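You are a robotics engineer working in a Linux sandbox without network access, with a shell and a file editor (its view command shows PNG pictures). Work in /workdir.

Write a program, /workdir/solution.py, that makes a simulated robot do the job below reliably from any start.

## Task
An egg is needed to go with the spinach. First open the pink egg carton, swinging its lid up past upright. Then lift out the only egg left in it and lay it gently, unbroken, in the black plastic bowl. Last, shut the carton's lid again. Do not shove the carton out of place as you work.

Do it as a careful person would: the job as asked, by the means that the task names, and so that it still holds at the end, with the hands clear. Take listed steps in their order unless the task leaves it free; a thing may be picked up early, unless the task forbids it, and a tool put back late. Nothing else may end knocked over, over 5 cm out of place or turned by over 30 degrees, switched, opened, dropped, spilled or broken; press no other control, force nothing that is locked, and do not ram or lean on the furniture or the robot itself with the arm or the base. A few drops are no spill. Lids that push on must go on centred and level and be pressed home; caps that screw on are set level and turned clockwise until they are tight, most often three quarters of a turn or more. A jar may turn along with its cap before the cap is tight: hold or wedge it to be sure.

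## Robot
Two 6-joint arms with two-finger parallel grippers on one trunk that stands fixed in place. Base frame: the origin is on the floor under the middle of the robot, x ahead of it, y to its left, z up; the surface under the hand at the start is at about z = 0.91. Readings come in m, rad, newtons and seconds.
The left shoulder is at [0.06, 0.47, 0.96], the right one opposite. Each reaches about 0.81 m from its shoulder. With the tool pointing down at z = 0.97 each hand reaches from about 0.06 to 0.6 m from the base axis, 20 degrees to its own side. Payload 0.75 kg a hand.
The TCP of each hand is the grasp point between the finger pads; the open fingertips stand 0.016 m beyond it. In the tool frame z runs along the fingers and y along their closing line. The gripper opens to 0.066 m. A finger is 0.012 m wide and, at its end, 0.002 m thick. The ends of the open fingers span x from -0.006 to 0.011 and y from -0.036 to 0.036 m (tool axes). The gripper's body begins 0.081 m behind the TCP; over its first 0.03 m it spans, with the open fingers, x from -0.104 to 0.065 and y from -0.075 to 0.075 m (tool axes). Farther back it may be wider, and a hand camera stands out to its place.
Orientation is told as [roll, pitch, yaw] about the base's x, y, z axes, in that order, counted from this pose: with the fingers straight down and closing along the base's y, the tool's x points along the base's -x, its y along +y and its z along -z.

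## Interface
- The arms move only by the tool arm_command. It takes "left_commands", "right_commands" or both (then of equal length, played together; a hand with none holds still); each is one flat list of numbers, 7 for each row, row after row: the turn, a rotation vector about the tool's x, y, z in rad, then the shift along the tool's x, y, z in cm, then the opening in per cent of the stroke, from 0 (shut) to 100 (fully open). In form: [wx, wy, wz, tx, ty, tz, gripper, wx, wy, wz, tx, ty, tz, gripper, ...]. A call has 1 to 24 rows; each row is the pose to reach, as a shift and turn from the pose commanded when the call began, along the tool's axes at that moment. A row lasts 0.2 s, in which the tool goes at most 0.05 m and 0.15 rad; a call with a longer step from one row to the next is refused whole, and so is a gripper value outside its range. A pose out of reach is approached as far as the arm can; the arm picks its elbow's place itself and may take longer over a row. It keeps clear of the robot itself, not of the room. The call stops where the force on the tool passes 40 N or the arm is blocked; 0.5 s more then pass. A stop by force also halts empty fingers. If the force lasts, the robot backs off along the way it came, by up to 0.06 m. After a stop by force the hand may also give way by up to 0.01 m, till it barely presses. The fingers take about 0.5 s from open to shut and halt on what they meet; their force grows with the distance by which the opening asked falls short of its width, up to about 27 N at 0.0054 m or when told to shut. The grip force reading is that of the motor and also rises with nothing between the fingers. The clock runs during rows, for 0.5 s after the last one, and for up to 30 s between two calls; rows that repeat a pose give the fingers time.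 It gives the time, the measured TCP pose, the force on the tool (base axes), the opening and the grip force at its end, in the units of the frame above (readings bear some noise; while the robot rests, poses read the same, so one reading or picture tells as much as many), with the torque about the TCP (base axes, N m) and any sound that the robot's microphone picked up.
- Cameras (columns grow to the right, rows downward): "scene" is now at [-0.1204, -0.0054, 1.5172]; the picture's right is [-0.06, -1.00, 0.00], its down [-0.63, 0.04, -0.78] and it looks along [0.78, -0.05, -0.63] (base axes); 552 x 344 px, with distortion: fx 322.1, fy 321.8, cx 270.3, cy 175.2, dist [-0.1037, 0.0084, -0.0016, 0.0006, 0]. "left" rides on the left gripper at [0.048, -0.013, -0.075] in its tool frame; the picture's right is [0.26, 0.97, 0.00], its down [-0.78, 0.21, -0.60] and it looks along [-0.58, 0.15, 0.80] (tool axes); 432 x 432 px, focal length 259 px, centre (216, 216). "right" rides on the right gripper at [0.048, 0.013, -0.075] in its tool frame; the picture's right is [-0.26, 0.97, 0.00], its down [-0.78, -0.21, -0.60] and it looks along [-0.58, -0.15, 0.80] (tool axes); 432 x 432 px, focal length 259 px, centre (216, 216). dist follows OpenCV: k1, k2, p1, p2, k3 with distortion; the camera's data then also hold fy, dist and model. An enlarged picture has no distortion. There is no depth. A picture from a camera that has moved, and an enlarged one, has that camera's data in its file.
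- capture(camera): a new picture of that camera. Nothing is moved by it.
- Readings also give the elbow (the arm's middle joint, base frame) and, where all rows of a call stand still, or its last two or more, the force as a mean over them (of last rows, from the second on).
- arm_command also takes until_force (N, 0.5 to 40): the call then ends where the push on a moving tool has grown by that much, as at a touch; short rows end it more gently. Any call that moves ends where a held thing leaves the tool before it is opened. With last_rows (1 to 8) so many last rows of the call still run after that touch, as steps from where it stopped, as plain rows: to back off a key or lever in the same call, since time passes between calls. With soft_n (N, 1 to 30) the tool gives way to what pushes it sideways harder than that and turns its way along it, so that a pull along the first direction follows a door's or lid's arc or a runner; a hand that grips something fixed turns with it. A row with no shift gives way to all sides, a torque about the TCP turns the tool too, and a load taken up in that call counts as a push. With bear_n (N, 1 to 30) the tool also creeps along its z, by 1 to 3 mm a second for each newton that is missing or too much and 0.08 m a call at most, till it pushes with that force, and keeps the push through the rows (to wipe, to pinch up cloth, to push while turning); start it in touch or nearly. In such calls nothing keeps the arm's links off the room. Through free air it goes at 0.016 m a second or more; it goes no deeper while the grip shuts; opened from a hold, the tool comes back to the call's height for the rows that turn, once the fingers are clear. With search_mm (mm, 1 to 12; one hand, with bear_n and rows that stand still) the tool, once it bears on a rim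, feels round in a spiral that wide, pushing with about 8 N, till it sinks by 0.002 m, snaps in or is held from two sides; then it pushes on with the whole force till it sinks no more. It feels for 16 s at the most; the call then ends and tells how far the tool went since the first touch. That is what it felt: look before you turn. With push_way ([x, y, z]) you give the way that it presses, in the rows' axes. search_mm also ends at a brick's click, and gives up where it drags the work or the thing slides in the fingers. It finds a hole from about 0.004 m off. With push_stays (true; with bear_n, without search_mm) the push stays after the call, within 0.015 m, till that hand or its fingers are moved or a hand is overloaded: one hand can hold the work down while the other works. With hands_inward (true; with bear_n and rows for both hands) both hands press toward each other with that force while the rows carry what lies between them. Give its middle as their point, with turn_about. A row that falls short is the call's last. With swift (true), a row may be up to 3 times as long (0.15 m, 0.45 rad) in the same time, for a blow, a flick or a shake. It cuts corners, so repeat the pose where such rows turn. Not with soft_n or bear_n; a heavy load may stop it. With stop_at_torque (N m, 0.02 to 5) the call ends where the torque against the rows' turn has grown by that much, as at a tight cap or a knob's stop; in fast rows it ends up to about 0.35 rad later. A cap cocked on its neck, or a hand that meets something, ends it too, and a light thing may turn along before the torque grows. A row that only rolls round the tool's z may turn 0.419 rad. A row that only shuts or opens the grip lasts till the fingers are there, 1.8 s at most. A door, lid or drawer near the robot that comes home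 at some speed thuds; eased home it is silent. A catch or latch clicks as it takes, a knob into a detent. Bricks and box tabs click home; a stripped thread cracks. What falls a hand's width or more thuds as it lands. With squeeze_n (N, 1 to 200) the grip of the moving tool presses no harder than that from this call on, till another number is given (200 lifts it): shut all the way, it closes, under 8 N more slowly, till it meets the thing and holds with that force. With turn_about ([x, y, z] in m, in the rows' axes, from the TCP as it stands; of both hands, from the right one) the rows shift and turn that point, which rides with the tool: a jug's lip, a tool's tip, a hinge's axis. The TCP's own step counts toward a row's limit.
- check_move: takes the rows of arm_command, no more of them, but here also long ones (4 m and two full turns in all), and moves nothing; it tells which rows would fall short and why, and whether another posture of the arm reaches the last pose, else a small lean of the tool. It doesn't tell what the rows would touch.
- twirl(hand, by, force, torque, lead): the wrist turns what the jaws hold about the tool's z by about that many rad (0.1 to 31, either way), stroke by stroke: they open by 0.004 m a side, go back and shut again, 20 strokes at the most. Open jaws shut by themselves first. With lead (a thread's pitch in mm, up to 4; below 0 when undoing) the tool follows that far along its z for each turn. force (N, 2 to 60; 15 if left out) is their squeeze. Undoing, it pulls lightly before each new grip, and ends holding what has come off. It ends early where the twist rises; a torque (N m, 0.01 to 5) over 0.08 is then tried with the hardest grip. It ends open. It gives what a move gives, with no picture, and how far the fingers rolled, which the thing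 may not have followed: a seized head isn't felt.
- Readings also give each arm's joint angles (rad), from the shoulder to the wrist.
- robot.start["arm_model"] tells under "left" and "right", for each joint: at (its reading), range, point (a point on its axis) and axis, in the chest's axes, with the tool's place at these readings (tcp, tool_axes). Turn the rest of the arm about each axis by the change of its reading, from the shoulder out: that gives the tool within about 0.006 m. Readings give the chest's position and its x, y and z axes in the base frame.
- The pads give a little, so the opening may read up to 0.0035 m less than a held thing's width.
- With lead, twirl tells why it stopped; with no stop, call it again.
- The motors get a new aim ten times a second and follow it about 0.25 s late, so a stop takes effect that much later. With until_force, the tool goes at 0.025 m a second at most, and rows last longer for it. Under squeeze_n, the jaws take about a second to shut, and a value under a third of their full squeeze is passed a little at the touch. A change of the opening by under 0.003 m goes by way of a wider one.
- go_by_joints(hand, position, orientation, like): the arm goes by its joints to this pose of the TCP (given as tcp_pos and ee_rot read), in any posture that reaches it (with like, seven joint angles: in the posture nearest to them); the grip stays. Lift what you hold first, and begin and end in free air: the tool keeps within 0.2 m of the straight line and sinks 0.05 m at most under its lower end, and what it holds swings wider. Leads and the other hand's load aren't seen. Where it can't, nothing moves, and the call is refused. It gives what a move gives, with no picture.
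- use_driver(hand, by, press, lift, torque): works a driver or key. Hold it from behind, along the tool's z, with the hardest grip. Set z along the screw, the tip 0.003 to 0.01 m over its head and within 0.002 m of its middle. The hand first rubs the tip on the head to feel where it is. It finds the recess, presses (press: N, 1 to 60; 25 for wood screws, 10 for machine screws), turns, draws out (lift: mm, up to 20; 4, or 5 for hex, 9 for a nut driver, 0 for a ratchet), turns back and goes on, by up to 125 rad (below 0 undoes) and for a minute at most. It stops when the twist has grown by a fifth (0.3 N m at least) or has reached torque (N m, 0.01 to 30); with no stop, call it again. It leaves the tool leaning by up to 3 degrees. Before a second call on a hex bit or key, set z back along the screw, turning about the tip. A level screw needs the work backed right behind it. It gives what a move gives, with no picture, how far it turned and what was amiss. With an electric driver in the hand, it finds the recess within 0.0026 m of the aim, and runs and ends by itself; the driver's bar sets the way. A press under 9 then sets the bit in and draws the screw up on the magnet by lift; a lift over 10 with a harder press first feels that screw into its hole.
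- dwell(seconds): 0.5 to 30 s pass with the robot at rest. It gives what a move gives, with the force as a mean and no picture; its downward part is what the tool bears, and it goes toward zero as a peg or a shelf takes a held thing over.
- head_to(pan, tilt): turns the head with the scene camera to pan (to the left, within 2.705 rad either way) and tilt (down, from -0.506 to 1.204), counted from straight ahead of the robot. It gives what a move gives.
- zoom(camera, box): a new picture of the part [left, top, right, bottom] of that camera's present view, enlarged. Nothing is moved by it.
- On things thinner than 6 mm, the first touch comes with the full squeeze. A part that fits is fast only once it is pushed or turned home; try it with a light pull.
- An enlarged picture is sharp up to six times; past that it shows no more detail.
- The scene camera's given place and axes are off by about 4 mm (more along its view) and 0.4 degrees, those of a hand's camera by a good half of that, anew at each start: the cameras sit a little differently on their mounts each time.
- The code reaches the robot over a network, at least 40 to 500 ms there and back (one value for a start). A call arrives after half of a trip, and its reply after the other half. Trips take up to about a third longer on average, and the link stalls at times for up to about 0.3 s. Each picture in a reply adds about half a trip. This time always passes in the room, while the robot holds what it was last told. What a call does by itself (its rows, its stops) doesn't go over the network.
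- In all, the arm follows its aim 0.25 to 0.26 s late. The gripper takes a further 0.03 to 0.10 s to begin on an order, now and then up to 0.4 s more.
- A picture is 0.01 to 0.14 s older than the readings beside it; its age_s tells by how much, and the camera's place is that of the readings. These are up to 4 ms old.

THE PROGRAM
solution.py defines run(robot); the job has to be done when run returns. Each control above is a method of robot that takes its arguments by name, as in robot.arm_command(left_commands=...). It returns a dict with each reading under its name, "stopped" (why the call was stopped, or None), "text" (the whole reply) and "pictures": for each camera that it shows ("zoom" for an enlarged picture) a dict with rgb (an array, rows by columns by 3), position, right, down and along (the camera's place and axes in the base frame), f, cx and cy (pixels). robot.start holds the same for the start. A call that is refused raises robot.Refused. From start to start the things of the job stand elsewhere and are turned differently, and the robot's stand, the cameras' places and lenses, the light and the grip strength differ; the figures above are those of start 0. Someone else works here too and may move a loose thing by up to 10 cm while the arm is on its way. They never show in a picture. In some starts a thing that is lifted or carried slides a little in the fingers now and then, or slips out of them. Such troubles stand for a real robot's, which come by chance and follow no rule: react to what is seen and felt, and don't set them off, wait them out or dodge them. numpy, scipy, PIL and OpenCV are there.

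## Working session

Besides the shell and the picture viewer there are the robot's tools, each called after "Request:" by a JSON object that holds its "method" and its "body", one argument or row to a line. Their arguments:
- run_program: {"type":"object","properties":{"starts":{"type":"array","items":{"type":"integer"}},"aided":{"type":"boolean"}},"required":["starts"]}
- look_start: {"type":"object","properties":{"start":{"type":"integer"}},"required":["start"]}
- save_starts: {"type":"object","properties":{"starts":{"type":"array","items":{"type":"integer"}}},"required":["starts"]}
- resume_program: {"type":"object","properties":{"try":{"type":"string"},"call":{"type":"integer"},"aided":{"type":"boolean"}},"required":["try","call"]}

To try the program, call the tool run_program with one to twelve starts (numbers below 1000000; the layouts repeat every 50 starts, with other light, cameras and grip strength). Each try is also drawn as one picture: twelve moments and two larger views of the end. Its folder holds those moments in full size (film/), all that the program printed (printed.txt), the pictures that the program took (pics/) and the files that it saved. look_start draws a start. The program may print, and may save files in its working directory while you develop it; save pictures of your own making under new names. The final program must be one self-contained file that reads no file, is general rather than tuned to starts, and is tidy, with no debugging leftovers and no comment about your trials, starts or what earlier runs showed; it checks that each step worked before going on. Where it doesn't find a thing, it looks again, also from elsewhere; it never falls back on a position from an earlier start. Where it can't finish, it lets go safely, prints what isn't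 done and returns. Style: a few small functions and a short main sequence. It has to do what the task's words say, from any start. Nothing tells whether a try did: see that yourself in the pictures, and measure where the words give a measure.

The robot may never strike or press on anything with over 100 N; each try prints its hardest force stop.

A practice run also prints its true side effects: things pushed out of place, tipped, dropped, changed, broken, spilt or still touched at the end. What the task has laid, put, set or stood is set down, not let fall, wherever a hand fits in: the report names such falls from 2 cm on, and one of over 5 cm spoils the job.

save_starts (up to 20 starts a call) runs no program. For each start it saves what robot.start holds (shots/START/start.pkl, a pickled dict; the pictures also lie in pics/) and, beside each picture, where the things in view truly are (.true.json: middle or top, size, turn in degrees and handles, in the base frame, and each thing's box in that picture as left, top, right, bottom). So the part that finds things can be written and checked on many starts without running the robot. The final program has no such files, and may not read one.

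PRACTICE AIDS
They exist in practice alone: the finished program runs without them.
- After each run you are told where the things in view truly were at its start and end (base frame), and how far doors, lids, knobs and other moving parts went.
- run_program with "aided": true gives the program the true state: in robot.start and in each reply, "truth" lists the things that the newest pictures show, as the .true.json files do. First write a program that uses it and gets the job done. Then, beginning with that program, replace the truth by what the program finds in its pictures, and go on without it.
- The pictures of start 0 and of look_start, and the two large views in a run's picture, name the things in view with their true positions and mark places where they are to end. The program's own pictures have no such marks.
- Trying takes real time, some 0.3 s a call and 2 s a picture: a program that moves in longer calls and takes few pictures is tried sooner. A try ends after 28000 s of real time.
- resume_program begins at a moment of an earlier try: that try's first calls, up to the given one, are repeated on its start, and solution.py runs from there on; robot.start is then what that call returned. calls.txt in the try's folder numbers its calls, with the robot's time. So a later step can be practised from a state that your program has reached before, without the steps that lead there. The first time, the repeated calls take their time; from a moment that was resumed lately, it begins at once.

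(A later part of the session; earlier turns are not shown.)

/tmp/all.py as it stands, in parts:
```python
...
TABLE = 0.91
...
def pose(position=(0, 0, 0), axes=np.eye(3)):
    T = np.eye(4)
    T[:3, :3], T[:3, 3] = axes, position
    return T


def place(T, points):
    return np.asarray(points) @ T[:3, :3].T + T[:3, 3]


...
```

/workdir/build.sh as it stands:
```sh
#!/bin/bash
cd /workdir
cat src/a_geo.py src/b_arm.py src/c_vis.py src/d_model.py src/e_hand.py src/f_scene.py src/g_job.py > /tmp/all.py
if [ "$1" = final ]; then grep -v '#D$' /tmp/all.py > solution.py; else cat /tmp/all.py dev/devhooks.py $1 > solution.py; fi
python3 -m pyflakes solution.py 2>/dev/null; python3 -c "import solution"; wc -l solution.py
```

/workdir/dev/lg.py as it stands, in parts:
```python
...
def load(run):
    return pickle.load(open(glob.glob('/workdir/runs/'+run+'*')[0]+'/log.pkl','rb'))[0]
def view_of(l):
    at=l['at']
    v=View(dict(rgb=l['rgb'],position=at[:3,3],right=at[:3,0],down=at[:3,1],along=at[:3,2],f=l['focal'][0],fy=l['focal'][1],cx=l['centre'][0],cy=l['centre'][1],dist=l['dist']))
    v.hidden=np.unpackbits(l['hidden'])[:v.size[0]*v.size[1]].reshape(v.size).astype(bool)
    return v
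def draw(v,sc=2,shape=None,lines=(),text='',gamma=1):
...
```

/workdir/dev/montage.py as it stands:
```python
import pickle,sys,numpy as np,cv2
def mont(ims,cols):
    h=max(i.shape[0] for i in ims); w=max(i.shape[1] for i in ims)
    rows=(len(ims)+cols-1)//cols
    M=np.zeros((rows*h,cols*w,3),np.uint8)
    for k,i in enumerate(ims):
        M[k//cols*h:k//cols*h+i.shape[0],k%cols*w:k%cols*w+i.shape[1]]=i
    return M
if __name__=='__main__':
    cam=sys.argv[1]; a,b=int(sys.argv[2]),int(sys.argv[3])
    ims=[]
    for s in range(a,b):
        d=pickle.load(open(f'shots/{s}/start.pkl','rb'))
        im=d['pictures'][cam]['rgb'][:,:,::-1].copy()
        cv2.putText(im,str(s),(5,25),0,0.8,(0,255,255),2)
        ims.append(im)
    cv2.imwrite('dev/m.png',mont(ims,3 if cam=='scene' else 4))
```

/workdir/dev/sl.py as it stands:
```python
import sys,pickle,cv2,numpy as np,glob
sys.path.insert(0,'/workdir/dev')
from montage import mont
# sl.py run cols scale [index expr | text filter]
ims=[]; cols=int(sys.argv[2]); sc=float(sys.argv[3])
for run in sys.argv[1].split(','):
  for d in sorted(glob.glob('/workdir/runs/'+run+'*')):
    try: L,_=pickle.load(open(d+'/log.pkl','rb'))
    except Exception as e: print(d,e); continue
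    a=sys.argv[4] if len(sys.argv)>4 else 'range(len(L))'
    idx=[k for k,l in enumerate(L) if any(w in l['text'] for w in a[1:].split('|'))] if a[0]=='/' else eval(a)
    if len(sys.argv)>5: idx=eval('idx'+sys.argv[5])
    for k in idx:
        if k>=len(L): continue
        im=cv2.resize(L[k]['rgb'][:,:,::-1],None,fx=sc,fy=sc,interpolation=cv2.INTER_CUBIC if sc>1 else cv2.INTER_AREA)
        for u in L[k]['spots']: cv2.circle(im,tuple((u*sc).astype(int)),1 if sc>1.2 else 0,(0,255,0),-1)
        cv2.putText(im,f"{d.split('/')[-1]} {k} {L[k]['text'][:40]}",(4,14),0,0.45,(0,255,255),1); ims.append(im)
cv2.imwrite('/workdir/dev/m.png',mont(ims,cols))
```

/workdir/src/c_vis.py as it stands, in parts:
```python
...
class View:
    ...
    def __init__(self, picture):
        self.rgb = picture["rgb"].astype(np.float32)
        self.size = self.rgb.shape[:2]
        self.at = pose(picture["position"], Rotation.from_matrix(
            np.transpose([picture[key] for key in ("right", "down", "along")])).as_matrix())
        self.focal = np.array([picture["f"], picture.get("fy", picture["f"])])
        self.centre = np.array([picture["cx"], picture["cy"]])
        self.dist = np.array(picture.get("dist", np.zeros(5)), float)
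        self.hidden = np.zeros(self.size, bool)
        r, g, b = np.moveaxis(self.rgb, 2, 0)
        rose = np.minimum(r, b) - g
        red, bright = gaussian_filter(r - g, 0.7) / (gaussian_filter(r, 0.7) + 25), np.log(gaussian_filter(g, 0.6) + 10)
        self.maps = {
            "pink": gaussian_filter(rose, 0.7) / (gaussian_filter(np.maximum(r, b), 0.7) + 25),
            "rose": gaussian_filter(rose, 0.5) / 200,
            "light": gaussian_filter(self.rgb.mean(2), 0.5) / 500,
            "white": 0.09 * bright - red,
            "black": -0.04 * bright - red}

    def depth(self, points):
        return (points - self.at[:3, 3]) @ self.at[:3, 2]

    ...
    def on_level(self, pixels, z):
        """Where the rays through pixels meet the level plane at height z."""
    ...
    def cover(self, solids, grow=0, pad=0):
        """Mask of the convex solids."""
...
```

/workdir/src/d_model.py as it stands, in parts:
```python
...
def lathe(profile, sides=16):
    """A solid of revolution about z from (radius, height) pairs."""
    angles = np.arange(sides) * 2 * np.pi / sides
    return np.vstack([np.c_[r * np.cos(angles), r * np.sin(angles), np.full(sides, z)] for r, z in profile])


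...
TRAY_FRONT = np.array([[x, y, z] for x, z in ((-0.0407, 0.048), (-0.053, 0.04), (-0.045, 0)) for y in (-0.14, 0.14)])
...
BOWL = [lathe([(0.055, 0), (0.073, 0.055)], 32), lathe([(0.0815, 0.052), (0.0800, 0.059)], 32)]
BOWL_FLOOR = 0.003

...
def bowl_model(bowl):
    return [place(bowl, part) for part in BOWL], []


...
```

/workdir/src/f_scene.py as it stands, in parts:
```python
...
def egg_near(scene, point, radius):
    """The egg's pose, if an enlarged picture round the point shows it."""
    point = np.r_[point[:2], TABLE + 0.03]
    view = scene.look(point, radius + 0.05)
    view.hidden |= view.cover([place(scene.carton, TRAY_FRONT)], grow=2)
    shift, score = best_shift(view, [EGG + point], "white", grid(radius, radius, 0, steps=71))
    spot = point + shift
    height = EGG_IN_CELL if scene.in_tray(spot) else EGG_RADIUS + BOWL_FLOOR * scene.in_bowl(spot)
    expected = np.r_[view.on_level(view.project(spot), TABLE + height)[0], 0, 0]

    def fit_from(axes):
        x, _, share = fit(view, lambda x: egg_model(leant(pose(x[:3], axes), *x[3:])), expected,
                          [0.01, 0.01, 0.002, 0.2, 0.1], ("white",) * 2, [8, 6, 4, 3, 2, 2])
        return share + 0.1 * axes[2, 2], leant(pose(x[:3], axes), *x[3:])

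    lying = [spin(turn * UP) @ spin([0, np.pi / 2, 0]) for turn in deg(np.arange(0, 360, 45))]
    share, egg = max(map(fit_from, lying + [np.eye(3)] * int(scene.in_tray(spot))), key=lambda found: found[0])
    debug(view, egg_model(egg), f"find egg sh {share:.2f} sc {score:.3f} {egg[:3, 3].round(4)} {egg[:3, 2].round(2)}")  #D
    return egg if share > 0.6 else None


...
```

```bash
cd /workdir; for s in 0 8; do echo "== $s"; grep -v 'find egg sh 0.[0-4]' runs/014_start$s/printed.txt | cut -c1-200 | head -70; done
```

```text
== 0
  [0] find carton sh 0.95 [ 0.4354 -0.168 ] [0.1 6.9] -0.0087
saved open_lid6 3.9
   plan open the lid right 0.33 [ 0.537 -0.255  1.048] [ 0.93  0.   -0.37]
  [1] carton right sh 0.91 r [3.8 1.7 1.7] t [-26.9   8.   -0.8] ex [6.5] sd [1.4 1.6 1.6]
  [2] carton right sh 0.87 r [-1.6  1.   0.2] t [-9.6 -0.3 -4.9] ex [6.6] sd [1.  1.1 2.2]
  [3] carton right sh 0.72 r [-0.2  0.8 -0.5] t [ 0.5 -0.7 -0.2] ex [6.8] sd [0.6 0.4 1.3]
     inserted r t 35.9 [ 0.3879 -0.2538  0.9933] j5 0.89 gap 0.0661 0.0 | lid 6.8 ct [0.45, -0.17, 0.93] -90.0 egg [0.426, -0.146, 0.945] 1 
     opened r t 44.9 [ 0.5368 -0.2549  1.0463] j5 0.59 gap 0.0661 0.0 | lid 111.2 ct [0.45, -0.17, 0.93] -90.0 egg [0.426, -0.146, 0.945] 2 
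  [4] find carton sh 0.94 [ 0.4357 -0.1682] [  0.3 112.1] -0.0004
  [5] find carton sh 0.94 [ 0.4354 -0.1683] [  0.3 112.8] -0.0005
  [6] find bowl sh [0.9, 0.27, 0.34, 0.34] [0.3247 0.1281]
  [7] find egg sh 1.10 sc 0.094 [ 0.4115 -0.1438  0.9418] [-0.   -0.01  1.  ]
saved move_egg6 54.1
   plan pick up the egg right 0.62 [ 0.412 -0.144  0.957] [ 0.21  0.   -0.98]
  [8] carton right sh 0.99 r [ 0.6  0.4 -0.3] t [ 5.  -3.9  0.4] ex [112.9] sd [1.  1.6 0.9]
  [9] egg right sh 1.00 r [ 0.  0. -0.] t [ 0.5 -0.9  0.9] ex [-0.8 -0.9] sd [4.5 3.9 3.4]
  [10] egg right sh 1.00 r [-0.  -0.1 -0.1] t [-0.1 -0.1  0.6] ex [0.1 0.5] sd [3.1 2.4 1.9]
      tip-egg [-1.2  0.9 -0.1]
     gripped r t 92.6 [ 0.4126 -0.1444  0.961 ] j5 1.26 gap 0.043 5.1 | lid 111.8 ct [0.453, -0.169, 0.93] -90.0 egg [0.428, -0.146, 0.946] 4 
     carried r t 96.1 [ 0.4116 -0.1429  1.0102] j5 1.44 gap 0.041 6.8 | lid 111.8 ct [0.452, -0.171, 0.93] -90.0 egg [0.428, -0.146, 0.996] 3 
   plan hand the egg over right 0.52 [ 0.331 -0.017  1.018] [ 0.    0.88 -0.47]
     carried r t 101.8 [ 0.3316 -0.0165  1.0136] j5 0.76 gap 0.041 7.4 | lid 111.8 ct [0.452, -0.171, 0.93] -90.0 egg [0.349, -0.011, 1.005] 64 
  [11] egg left sh 0.83 r [ 0.5  1.1 -2.5] t [-29.2   1.4  -5.5] ex [0.6 0.6] sd [4.3 3.3 4.2]
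  [12] egg left sh 0.76 r [-0.3  0.1  0.1] t [-1.3  1.9  4. ] ex [ 1.9 -1.6] sd [2.6 2.  2.3]
     gripped l t 141.8 [0.3271 0.0028 1.0121] j5 0.6 gap 0.0407 7.9 | lid 111.8 ct [0.452, -0.171, 0.93] -90.0 egg [0.346, -0.009, 0.998] 64 
   plan lay the egg down left 0.74 [0.328 0.126 0.943] [ 0.11 -0.14 -0.98]
     carried l t 156.0 [0.3299 0.1265 1.0217] j5 1.26 gap 0.0404 6.6 | lid 111.8 ct [0.452, -0.171, 0.93] -90.0 egg [0.346, 0.113, 1.011] 113 
  [13] bowl left sh 1.00 r [-0.7 -3.  -0.6] t [  6.4 -15.3  -0.7] ex [] sd [2.2 3.1 0.7]
     carried l t 163.5 [0.328  0.1253 0.9796] j5 1.19 gap 0.0404 7.3 | lid 111.8 ct [0.452, -0.171, 0.93] -90.0 egg [0.338, 0.124, 0.969] 116 
     carried l t 166.0 [0.3266 0.1277 0.9482] j5 1.1 gap 0.0404 6.7 | lid 111.8 ct [0.452, -0.171, 0.93] -90.0 egg [0.337, 0.126, 0.937] 117 
     carried l t 167.5 [0.329  0.1258 0.9428] j5 1.06 gap 0.0406 7.1 | lid 111.8 ct [0.452, -0.171, 0.93] -90.0 egg [0.339, 0.124, 0.933] 107 
     released l t 169.2 [0.3271 0.1262 0.9407] j5 1.06 gap 0.0528 0.0 | lid 111.8 ct [0.452, -0.171, 0.93] -90.0 egg [0.339, 0.124, 0.933] 107 
  [14] find carton sh 0.95 [ 0.4374 -0.1688] [  0.3 113.5] -0.0004
  [15] find bowl sh [0.88, 0.41, 0.27, 0.54] [0.3265 0.1259]
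  [16] find egg sh 0.78 sc 0.081 [0.3218 0.1307 0.9336] [ 0.62 -0.76 -0.19]
  [17] find carton sh 0.94 [ 0.4372 -0.1688] [  0.2 113.9] -0.0004
saved shut_lid6 177.6
   plan pinch the lid right 0.38 [ 0.438 -0.256  1.041] [0.98 0.   0.21]
  [18] carton right sh 0.90 r [0.  0.4 0.1] t [-0.6 -3.7  1.7] ex [112.8] sd [0.7 0.5 1. ]
  [19] carton right sh 0.98 r [-0.4  0.5 -0.4] t [ 0.8 -1.6  0.8] ex [112.5] sd [7.1 2.3 4.4]
     pinched r t 206.0 [ 0.5319 -0.2554  1.0483] j5 0.7 gap 0.0017 5.1 | lid 114.6 ct [0.452, -0.171, 0.931] -90.0 egg [0.339, 0.124, 0.933] 107 
     turned r t 215.4 [ 0.4364 -0.2548  1.0409] j5 1.4 gap 0.0018 5.5 | lid 48.2 ct [0.443, -0.17, 0.937] -91.0 egg [0.339, 0.124, 0.933] 107 
     let go r t 217.3 [ 0.4362 -0.2555  1.0396] j5 1.4 gap 0.0654 0.1 | lid 47.3 ct [0.442, -0.17, 0.93] -89.0 egg [0.339, 0.124, 0.933] 107 
     clear r t 219.8 [ 0.3774 -0.254   1.0966] j5 1.37 gap 0.0654 0.1 | lid 47.3 ct [0.442, -0.17, 0.93] -89.0 egg [0.339, 0.124, 0.933] 107 
   plan press the lid right 0.49 [ 0.417 -0.256  1.014] [ 0.79  0.   -0.62]
  [20] carton right sh 0.87 r [-0.8  0.2 -1.8] t [24.6  4.2 11.9] ex [58.5] sd [5.5 2.4 3.4]
     pressed r t 242.8 [ 0.4176 -0.2559  1.0135] j5 0.74 gap 0.065 0.0 | lid -0.0 ct [0.442, -0.17, 0.93] -89.0 egg [0.339, 0.124, 0.933] 107 
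  [21] find carton sh 0.91 [ 0.4273 -0.1683] [ 1.2 -0.1] 0.0002
Done: the egg lies in the bowl and the carton is shut.
== 8
  [0] find carton sh 0.97 [ 0.6447 -0.2211] [-0.2  6.8] -0.0106
saved open_lid6 8.4
   plan open the lid right 0.15 [ 0.746 -0.238  1.048] [ 0.93 -0.   -0.37]
  [1] carton right sh 0.95 r [-0.6 -0.3  2.2] t [-7.3 -0.7 -0.1] ex [6.4] sd [1.3 1.3 1.5]
  [2] carton right sh 0.96 r [-0.5  0.7 -0.4] t [-0.6 -1.8  0.5] ex [7.1] sd [0.9 1.1 2.3]
  [3] carton right sh 0.87 r [-0.4  1.2 -0.4] t [ 0.5 -0.2  0.8] ex [7.4] sd [0.6 0.3 1.2]
     inserted r t 42.4 [ 0.598  -0.238   0.9948] j5 0.56 gap 0.0661 0.1 | lid 6.7 ct [0.651, -0.22, 0.93] -90.0 egg [0.627, -0.196, 0.945] 3 
     opened r t 49.8 [ 0.7466 -0.2368  1.0381] j5 0.57 gap 0.0661 0.0 | lid 110.9 ct [0.652, -0.22, 0.93] -90.0 egg [0.627, -0.196, 0.945] 3 
  [4] find carton sh 0.88 [ 0.6471 -0.2208] [  0.5 112.2] 0.0000
  [5] find carton sh 0.91 [ 0.6472 -0.2208] [  0.4 113.2] 0.0000
  [6] find bowl sh [0.8, 0.3, 0.31, 0.37] [0.4941 0.1102]
  [7] find egg sh 1.10 sc 0.108 [ 0.621  -0.1964  0.9418] [ 0.   -0.01  1.  ]
saved move_egg6 57.9
   plan pick up the egg right 0.33 [ 0.616 -0.196  0.956] [ 0.53  0.   -0.85]
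  [8] carton right sh 0.92 r [0.  0.2 0.4] t [-0.4 -0.  -0.3] ex [111.7] sd [0.9 1.3 0.7]
  [9] egg right sh 1.00 r [0.1 0.  0. ] t [ 0.6 -0.   0.1] ex [-0.8 -0.6] sd [7.7 4.  4.7]
  [10] egg right sh 1.00 r [ 0.1  0.  -0. ] t [ 0.  -0.1 -0.4] ex [-0.8  0.1] sd [5.4 2.5 2.4]
      tip-egg [ 2.5 -0.   9.7]
     gripped r t 88.7 [ 0.6185 -0.1958  0.9669] j5 1.0 gap 0.0389 7.2 | lid 112.9 ct [0.652, -0.219, 0.93] -90.0 egg [0.627, -0.196, 0.945] 4 
     carried r t 91.1 [ 0.6187 -0.1935  1.0176] j5 1.19 gap 0.0389 7.1 | lid 112.9 ct [0.652, -0.219, 0.93] -90.0 egg [0.627, -0.194, 0.996] 3 
   plan hand the egg over right 0.43 [ 0.543 -0.022  1.021] [ 0.23  0.85 -0.47]
     carried r t 97.8 [ 0.5437 -0.0229  1.0125] j5 0.78 gap 0.0389 6.7 | lid 112.9 ct [0.652, -0.219, 0.93] -90.0 egg [0.546, -0.004, 1.003] 63 
  [11] egg left sh 0.86 r [-0.3  0.5 -0.7] t [-9.  -1.2  0.9] ex [ 1.4 -0.2] sd [4.  2.9 3.7]
  [12] egg left sh 0.81 r [-0.1  0.   0.1] t [0.  0.4 1.8] ex [ 0.2 -0.5] sd [2.6 1.9 2.3]
     gripped l t 117.3 [ 0.5378 -0.0018  1.0051] j5 1.04 gap 0.0413 8.0 | lid 112.9 ct [0.652, -0.219, 0.93] -90.0 egg [0.547, -0.006, 0.997] 63 
   plan lay the egg down left 0.31 [0.497 0.109 0.939] [ 0.26 -0.22 -0.94]
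     carried l t 129.3 [0.4978 0.109  1.0203] j5 1.27 gap 0.0413 8.0 | lid 112.9 ct [0.652, -0.219, 0.93] -90.0 egg [0.508, 0.111, 1.01] 107 
  [13] bowl left sh 1.00 r [ 1.2 -0.4  0.2] t [ 0.9  3.5 -6.8] ex [] sd [2.6 2.2 0.2]
     carried l t 133.9 [0.498  0.1065 0.9796] j5 1.11 gap 0.0413 7.7 | lid 112.9 ct [0.652, -0.219, 0.93] -90.0 egg [0.507, 0.105, 0.976] 106 
     carried l t 136.5 [0.4951 0.1087 0.947 ] j5 1.02 gap 0.0413 7.3 | lid 112.9 ct [0.652, -0.219, 0.93] -90.0 egg [0.504, 0.107, 0.943] 107 
     carried l t 148.0 [0.4975 0.1096 0.9416] j5 1.01 gap 0.0413 7.5 | lid 112.9 ct [0.652, -0.219, 0.93] -90.0 egg [0.506, 0.107, 0.938] 107 
     released l t 149.4 [0.4975 0.1096 0.9416] j5 1.01 gap 0.0535 0.0 | lid 112.9 ct [0.652, -0.219, 0.93] -90.0 egg [0.496, 0.108, 0.935] 79 
  [14] find carton sh 0.93 [ 0.6474 -0.2201] [  0.3 112.8] -0.0000
  [15] find bowl sh [0.84, 0.44, 0.29, 0.43] [0.4958 0.1082]
  [40] find egg sh 0.58 sc 0.070 [0.4862 0.1103 0.9348] [ 0.95 -0.27  0.14]
  [42] find egg sh 0.59 sc 0.064 [0.4858 0.1103 0.9349] [ 0.95 -0.28  0.16]
Trouble: cannot find the egg
  [46] find carton sh 0.91 [ 0.6464 -0.2207] [  0.3 113.4] 0.0002
  [47] find bowl sh [0.84, 0.41, 0.35, 0.25] [0.4958 0.1084]
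  [72] find egg sh 0.61 sc 0.073 [0.4862 0.1103 0.9347] [ 0.95 -0.27  0.15]
  [73] find carton sh 0.90 [ 0.6464 -0.2206] [  0.3 114. ] 0.0001
saved shut_lid6 156.8
   plan pinch the lid right 0.02 [ 0.647 -0.337  1.041] [0.98 0.01 0.21]
  [74] carton right sh 0.93 r [ 0.3 -0.9  0.4] t [-0.9 -4.7 -0.3] ex [113.7] sd [0.7 0.3 1.2]
  [75] carton right sh 0.95 r [0.1 0.1 0.5] t [ 0.6 -1.9 -1.1] ex [113.5] sd [3.5 0.3 0.7]
Trouble: the right arm was stopped: stopped in row 3 (right hand): the force on the tool passed its limit at 40 N (the readings are from after the stop); the commanded pose is now the measured one
  [76] find carton sh 0.88 [ 0.6463 -0.2208] [  0.3 114. ] 0.0001
saved shut_lid5 236.6
Trouble: no arm can reach to pinch the lid
  [77] find carton sh 0.89 [ 0.6462 -0.2206] [  0.3 114.4] 0.0001
saved shut_lid4 236.6
Trouble: no arm can reach to pinch the lid
  [78] find carton sh 0.88 [ 0.6461 -0.2207] [  0.3 114.7] 0.0001
saved shut_lid3 236.6
Trouble: no arm can reach to pinch the lid
  [79] find carton sh 0.92 [ 0.6462 -0.2206] [  0.3 114.9] 0.0000
saved shut_lid2 236.6
Trouble: no arm can reach to pinch the lid
  [80] find carton sh 0.88 [ 0.6461 -0.2207] [  0.2 115.1] 0.0000
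saved shut_lid1 236.6
Trouble: no arm can reach to pinch the lid
  [81] find carton sh 0.92 [ 0.646  -0.2206] [  0.2 115.2] 0.0001
saved shut_lid0 236.6
Not done: shut the carton
```

View /workdir/runs/014_start8/film.png

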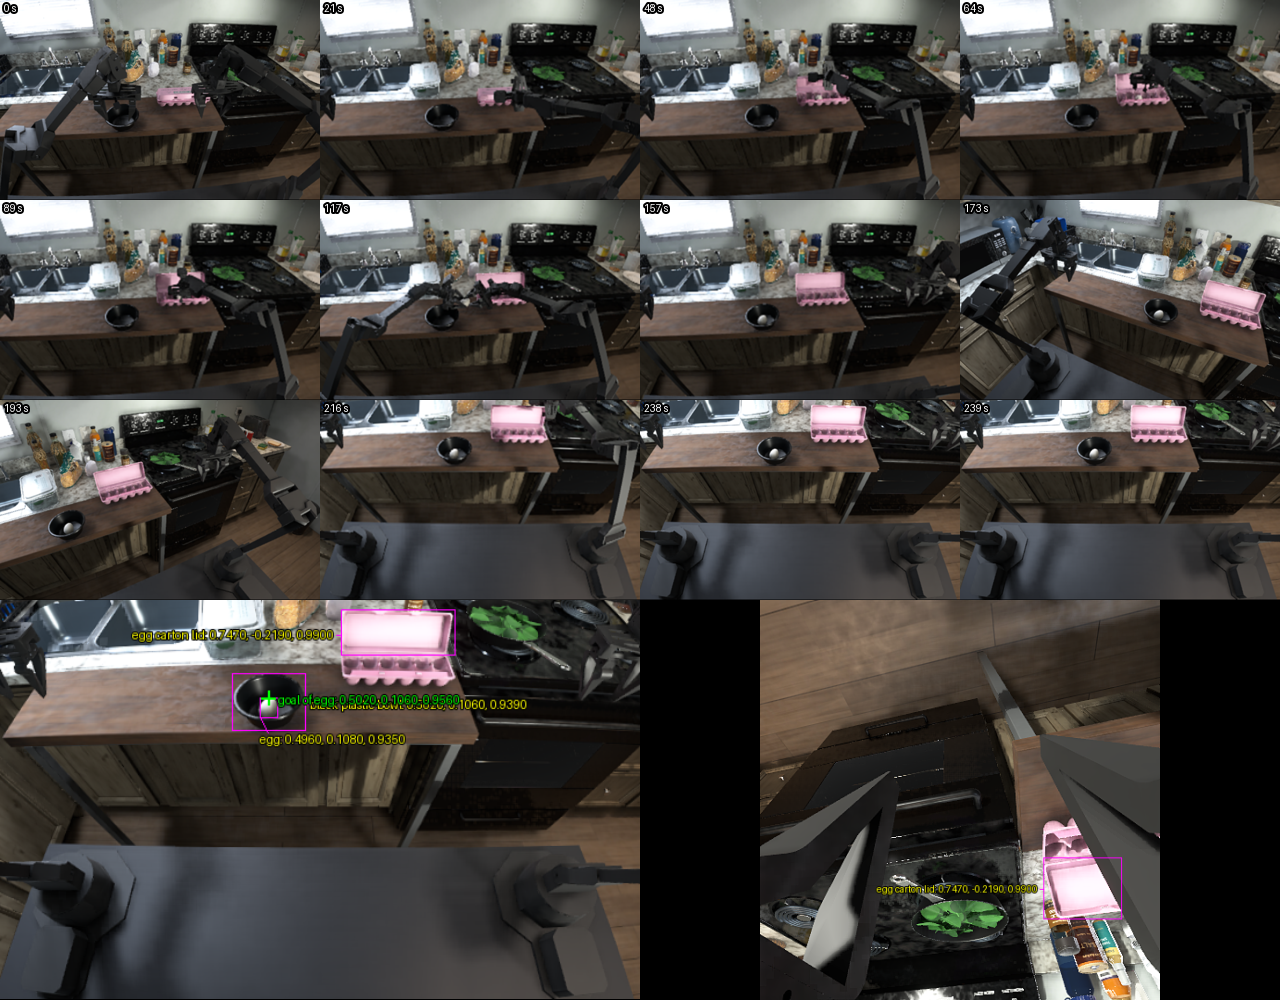

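```bash
cd /workdir && tail -28 runs/014_start8/calls.txt | cut -c1-260; python3 dev/sl.py 014_start8 3 1 '[16,40,72,74,75,10]'; grep -v 'find egg sh 0.[0-4]' runs/014_start2/printed.txt | cut -c1-200 | head -42
```

```text
179 211.7 s capture
180 214.9 s arm_command
181 216.1 s arm_command
182 217.2 s arm_command
183 218.2 s arm_command
184 219.2 s dwell
185 219.3 s capture
186 222.0 s arm_command
187 223.4 s arm_command
188 225.0 s arm_command
189 226.0 s arm_command
190 227.2 s arm_command
191 228.8 s arm_command
192 230.0 s arm_command
193 231.6 s arm_command
194 236.6 s arm_command
195 236.7 s capture
196 236.8 s zoom
197 237.2 s capture
198 237.3 s zoom
199 237.7 s capture
200 237.8 s zoom
201 238.2 s capture
202 238.3 s zoom
203 238.7 s capture
204 238.9 s zoom
205 239.2 s capture
206 239.4 s zoom
  [0] find carton sh 0.98 [ 0.4558 -0.0196] [0.2 6.6] -0.0017
saved open_lid6 4.5
   plan open the lid right 0.57 [ 0.557 -0.106  1.048] [ 0.93  0.   -0.37]
  [1] carton right sh 0.97 r [-3.2 -0.5  1.7] t [ 7.3 -4.4 -2. ] ex [5.8] sd [1.2 1.1 1.3]
  [2] carton right sh 0.91 r [ 0.1 -0.2 -0.5] t [ 6.7 -2.5  2.4] ex [6.7] sd [0.8 0.9 2. ]
  [3] carton right sh 0.77 r [ 0.3 -0.2 -0. ] t [2.4 0.7 1.1] ex [6.6] sd [0.6 0.4 1.2]
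     inserted r t 50.4 [ 0.4095 -0.1065  0.9937] j5 1.01 gap 0.0662 0.1 | lid 6.4 ct [0.451, -0.023, 0.93] -90.0 egg [0.426, 0.001, 0.945] 4 
     opened r t 58.8 [ 0.558  -0.1033  1.0423] j5 0.81 gap 0.0662 0.0 | lid 110.4 ct [0.452, -0.023, 0.93] -90.0 egg [0.427, 0.001, 0.945] 5 
  [4] find carton sh 0.97 [ 0.458  -0.0226] [  0.6 112. ] -0.0003
  [5] find carton sh 0.98 [ 0.4579 -0.0227] [  0.7 112.7] -0.0004
  [6] find bowl sh [0.46, 0.4, 0.68, 0.39] [0.3827 0.3654]
  [7] find egg sh 1.10 sc 0.106 [0.4321 0.0011 0.9418] [-0.01  0.01  1.  ]
saved move_egg6 68.3
   plan pick up the egg left 0.24 [0.429 0.002 0.956] [ 0.41 -0.1  -0.91]
  [8] carton left sh 0.95 r [-0.8  0.  -0. ] t [ 3.8 -3.6  2.4] ex [111.5] sd [0.8 1.5 0.9]
  [9] egg left sh 1.00 r [-0.1  0.1 -0.1] t [-0.3 -0.3  0.6] ex [ 0.4 -1.1] sd [5.6 3.8 4. ]
  [10] egg left sh 1.00 r [0.1 0.  0.1] t [-1.2  0.1  1.4] ex [-0.8  0. ] sd [4.1 2.4 2.2]
      tip-egg [-0.2 -1.6  2.7]
     gripped l t 108.1 [4.286e-01 6.000e-04 9.606e-01] j5 1.18 gap 0.0401 6.4 | lid 111.1 ct [0.452, -0.025, 0.93] -90.0 egg [0.427, -0.001, 0.945] 5 
     carried l t 111.1 [ 4.2860e-01 -5.0000e-04  1.0157e+00] j5 1.38 gap 0.0401 5.9 | lid 111.1 ct [0.452, -0.024, 0.93] -90.0 egg [0.427, -0.003, 1.0] 4 
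   plan lay the egg down left 0.78 [0.384 0.363 0.957] [ 0.17 -0.05 -0.98]
     carried l t 121.4 [0.3808 0.3636 1.0373] j5 1.32 gap 0.0401 6.3 | lid 111.1 ct None None egg [0.376, 0.364, 1.02] 12 
  [11] bowl left sh 0.97 r [ 0.3  1.3 -0.6] t [ 2.3  1.8 -2.9] ex [] sd [3.1 2.  0.4]
     carried l t 127.4 [0.386  0.3628 0.9982] j5 1.16 gap 0.0401 5.8 | lid 111.1 ct None None egg [0.382, 0.362, 0.984] 10 
     carried l t 129.6 [0.3825 0.3648 0.9652] j5 1.06 gap 0.0401 6.3 | lid 111.1 ct None None egg [0.379, 0.363, 0.951] 11 
     carried l t 131.7 [0.3833 0.3642 0.9557] j5 1.02 gap 0.0401 6.5 | lid 111.1 ct None None egg [0.379, 0.363, 0.941] 14 
     released l t 134.0 [0.3838 0.3638 0.9558] j5 1.02 gap 0.0519 0.0 | lid 111.1 ct None None egg [0.405, 0.345, 0.934] 84 
  [12] find carton sh 0.99 [ 0.4579 -0.0242] [  0.2 112.8] -0.0001
  [13] find bowl sh [0.51, 0.53, 0.66, 0.31] [0.383  0.3649]
  [33] find egg sh 0.50 sc 0.035 [0.4939 0.0803 0.9419] [-1.    0.09 -0.02]
Trouble: cannot find the egg
  [44] find carton sh 0.99 [ 0.4571 -0.0245] [  0.3 113.4] -0.0004
  [45] find bowl sh [0.6, 0.7, 0.4, 0.29] [0.3806 0.3643]
Trouble: cannot find the egg
  [76] find carton sh 0.95 [ 0.4572 -0.0245] [  0.2 113.9] -0.0003
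  [77] find bowl sh [0.49, 0.47, 0.64, 0.38] [0.3834 0.3638]
Trouble: cannot find the egg
  [108] find carton sh 0.97 [ 0.4571 -0.0245] [  0.3 114.4] -0.0002
  [109] find bowl sh [0.44, 0.5, 0.64, 0.28] [0.3833 0.3648]
Trouble: cannot find the egg
  [140] find carton sh 0.95 [ 0.4573 -0.0246] [  0.3 114.6] -0.0002
  [141] find bowl sh [0.56, 0.37, 0.7, 0.3] [0.3825 0.3648]
```

View /workdir/dev/m.png

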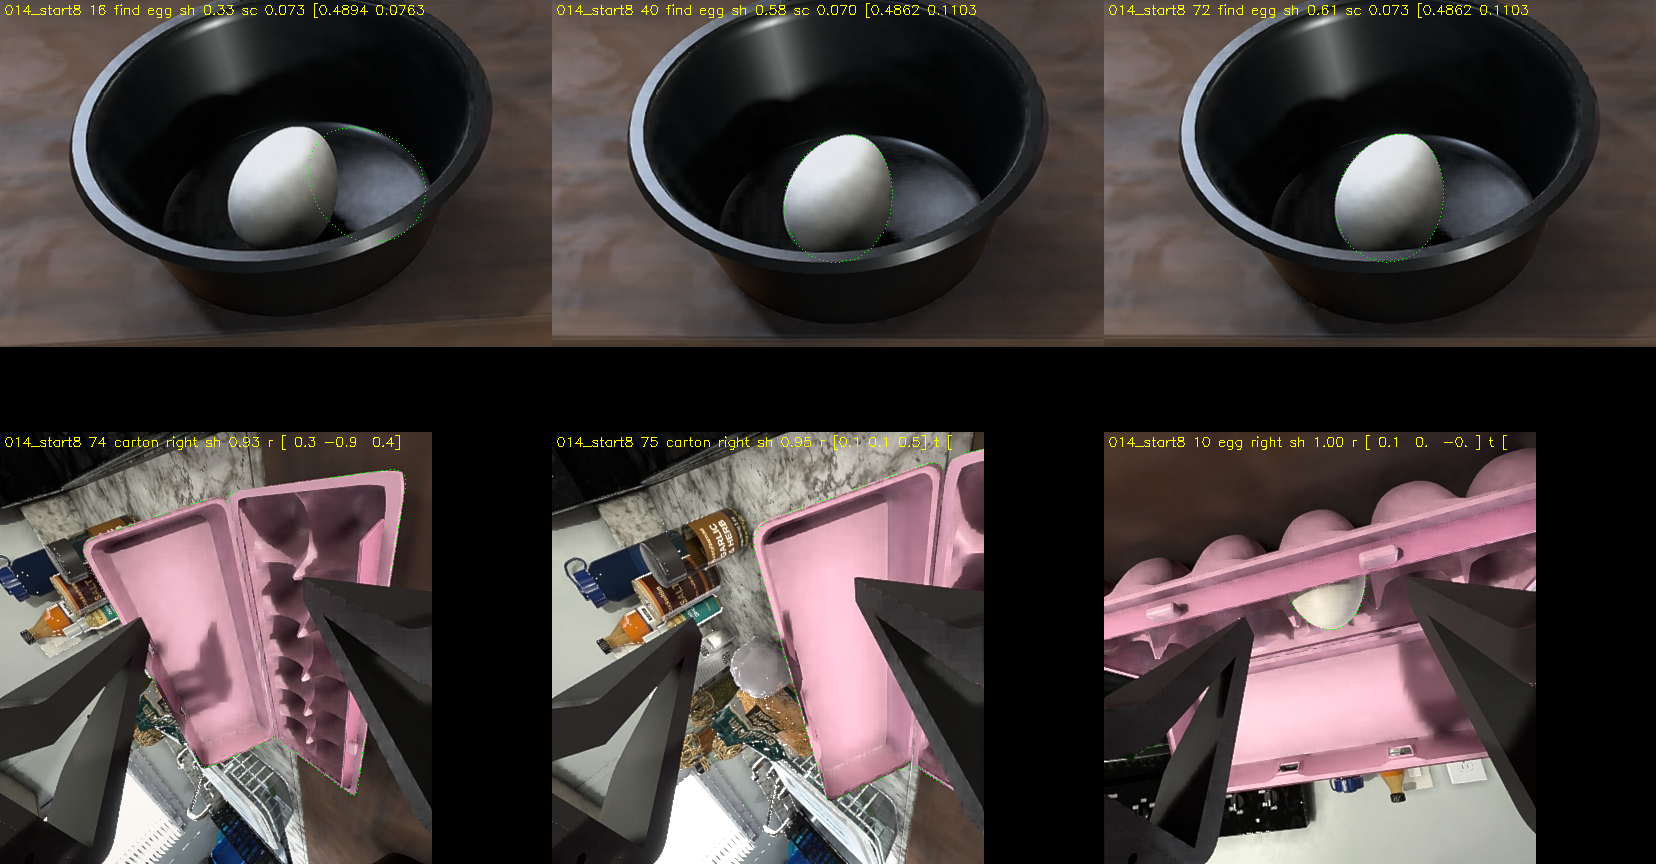

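```bash
cd /workdir && python3 dev/sl.py 014_start2,014_start0 3 1 '[6,13,14,16]'; cat dev/lg.py; ls dev shots/0 shots/0/pics
```

```text
import sys,pickle,glob,numpy as np,cv2
sys.path.insert(0,'/workdir'); sys.path.insert(0,'/workdir/dev')
import solution as S
from solution import *
from montage import mont
def load(run):
    return pickle.load(open(glob.glob('/workdir/runs/'+run+'*')[0]+'/log.pkl','rb'))[0]
def view_of(l):
    at=l['at']
    v=View(dict(rgb=l['rgb'],position=at[:3,3],right=at[:3,0],down=at[:3,1],along=at[:3,2],f=l['focal'][0],fy=l['focal'][1],cx=l['centre'][0],cy=l['centre'][1],dist=l['dist']))
    v.hidden=np.unpackbits(l['hidden'])[:v.size[0]*v.size[1]].reshape(v.size).astype(bool)
    return v
def draw(v,sc=2,shape=None,lines=(),text='',gamma=1):
    im=cv2.resize((255*(v.rgb/255)**gamma).astype(np.uint8)[:,:,::-1],None,fx=sc,fy=sc,interpolation=cv2.INTER_CUBIC if sc>1 else cv2.INTER_AREA)
    if shape is not None:
        b,n,k=outline(v,*shape)
        if len(b):
            for u in v.project(b@corners_of(shape)): cv2.circle(im,tuple((u*sc).astype(int)),1 if sc>1.2 else 0,(0,255,0),-1)
    for P,c in lines:
        cv2.polylines(im,[np.round(v.project(P)*sc*8-4).astype(np.int32)],False,c,1,cv2.LINE_AA,3)
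    cv2.putText(im,text,(4,14),0,0.45,(0,255,255),1)
    return im
dev:
ba.py
devhooks.py
e1.py
e2.py
e3.py
e4.py
e5.py
e6.py
e7.py
e8.py
e9.py
fing.py
fing2.py
fing3.py
fing4.py
fingP.pkl
fit0.pkl
fitmodel.py
kin1.py
lg.py
lib0.py
m.png
m1.png
mm.py
montage.py
offl.py
showlog.py
sl.py
t1.py
t2.py
t3.py
t4.py
t5.py
tab.py
trk.py
vis0.py

shots/0:
pics
start.pkl

shots/0/pics:
000_left.json
000_left.png
000_left.true.json
000_right.json
000_right.png
000_right.true.json
000_scene.json
000_scene.png
000_scene.true.json
```

View /workdir/dev/m.png

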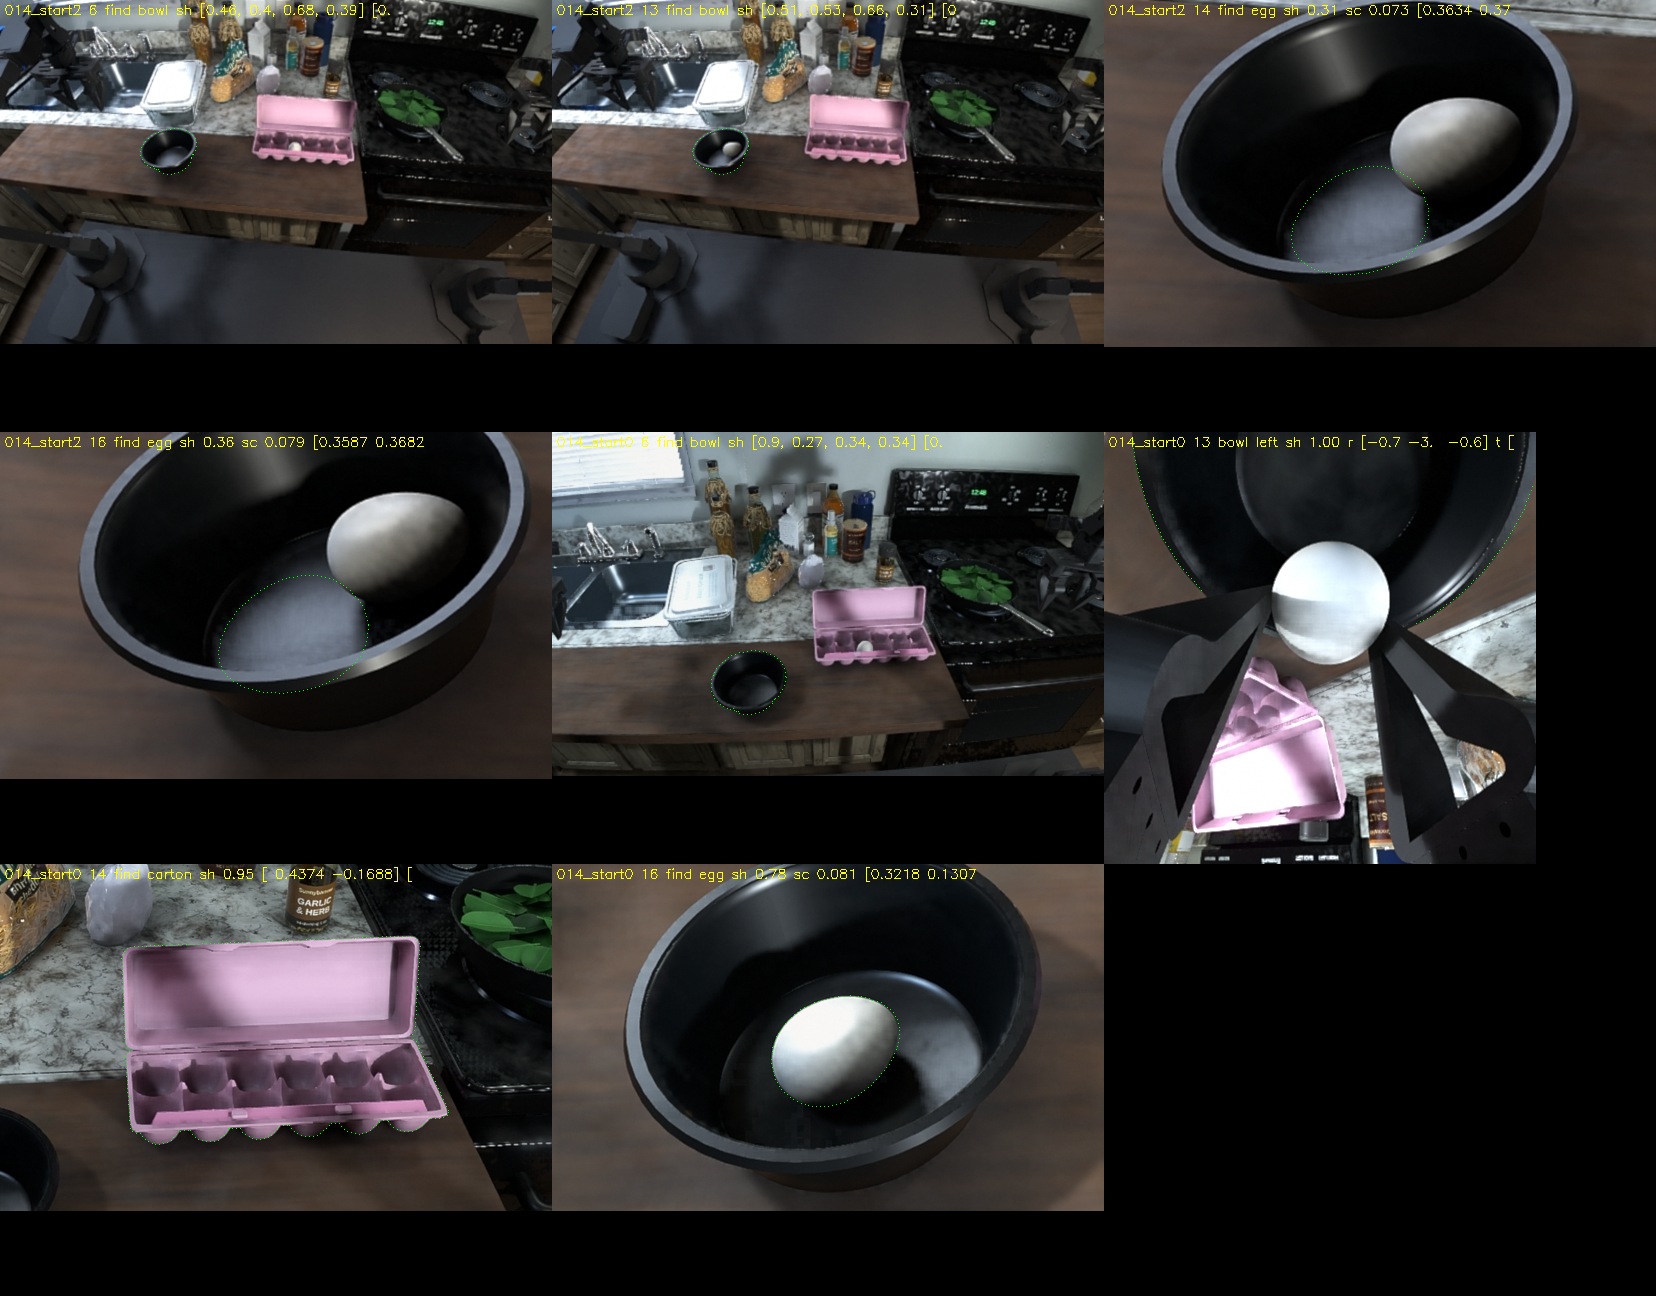

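```bash
cd /workdir && python3 - <<'E'
p='src/c_vis.py'; s=open(p).read()
s=s.replace('''"white": 0.09 * bright - red,''','''"white": 0.025 * np.exp(bright / 2) - np.maximum(red, 0),''')
open(p,'w').write(s)
p='src/d_model.py'; s=open(p).read()
s=s.replace('''BOWL_FLOOR = 0.003''','''BOWL_MOUTH = lathe([(0.072, 0.059)], 32)
BOWL_FLOOR = 0.003''')
open(p,'w').write(s)
p='src/f_scene.py'; s=open(p).read()
s=s.replace('''    view.hidden |= view.cover([place(scene.carton, TRAY_FRONT)], grow=2)
''','''    view.hidden |= view.cover([place(scene.carton, TRAY_FRONT)], grow=2)
    view.hidden |= view.cover(bowl_model(pose(scene.bowl))[0]) & ~view.cover([BOWL_MOUTH + scene.bowl])
''')
open(p,'w').write(s)
E
./build.sh
cat > dev/t6.py <<'E'
from lg import *
import re
class Sc(S.Scene):
    def __init__(s): pass
    def look(s,p,r): return s.v
ims=[]
def dbg(view,shape,text): print('  ',text); ims.append(draw(view,0.7,shape,text=text[9:]))
S.debug=dbg
for run,ct,bw,ks in (('014_start2',(.4579,-.0242),(.383,.3649),[7,14,15,16,17,18,19,20,26,33]),('014_start8',(.6474,-.2201),(.4958,.1082),[7,16,17,18,19,22,40,72]),('014_start0',(.4374,-.1688),(.3265,.1259),[7,16])):
    L=load(run); sc=Sc(); sc.carton=pose([*ct,TABLE]); sc.bowl=np.r_[bw,TABLE]
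    for k in ks:
        sc.v=view_of(L[k]); p=sc.v.on_level(np.array(sc.v.size[::-1])/2,TABLE+.03)[0]
        rad=sc.v.depth(p)*sc.v.size[1]/2/sc.v.focal[0]-0.05
        print(run,k,L[k]['text'][:28],end=' -> '); egg_near(sc,p,min(rad,.15))
cv2.imwrite('dev/m.png',mont(ims,4))
E
PYTHONPATH=dev python3 dev/t6.py
```

```text
1072 solution.pyTraceback (most recent call last):
  File "/workdir/dev/t6.py", line 1, in <module>
    from lg import *
  File "/workdir/dev/lg.py", line 1, in <module>
    import sys,pickle,glob,numpy as np,cv2
ModuleNotFoundError: No module named 'cv2'
```

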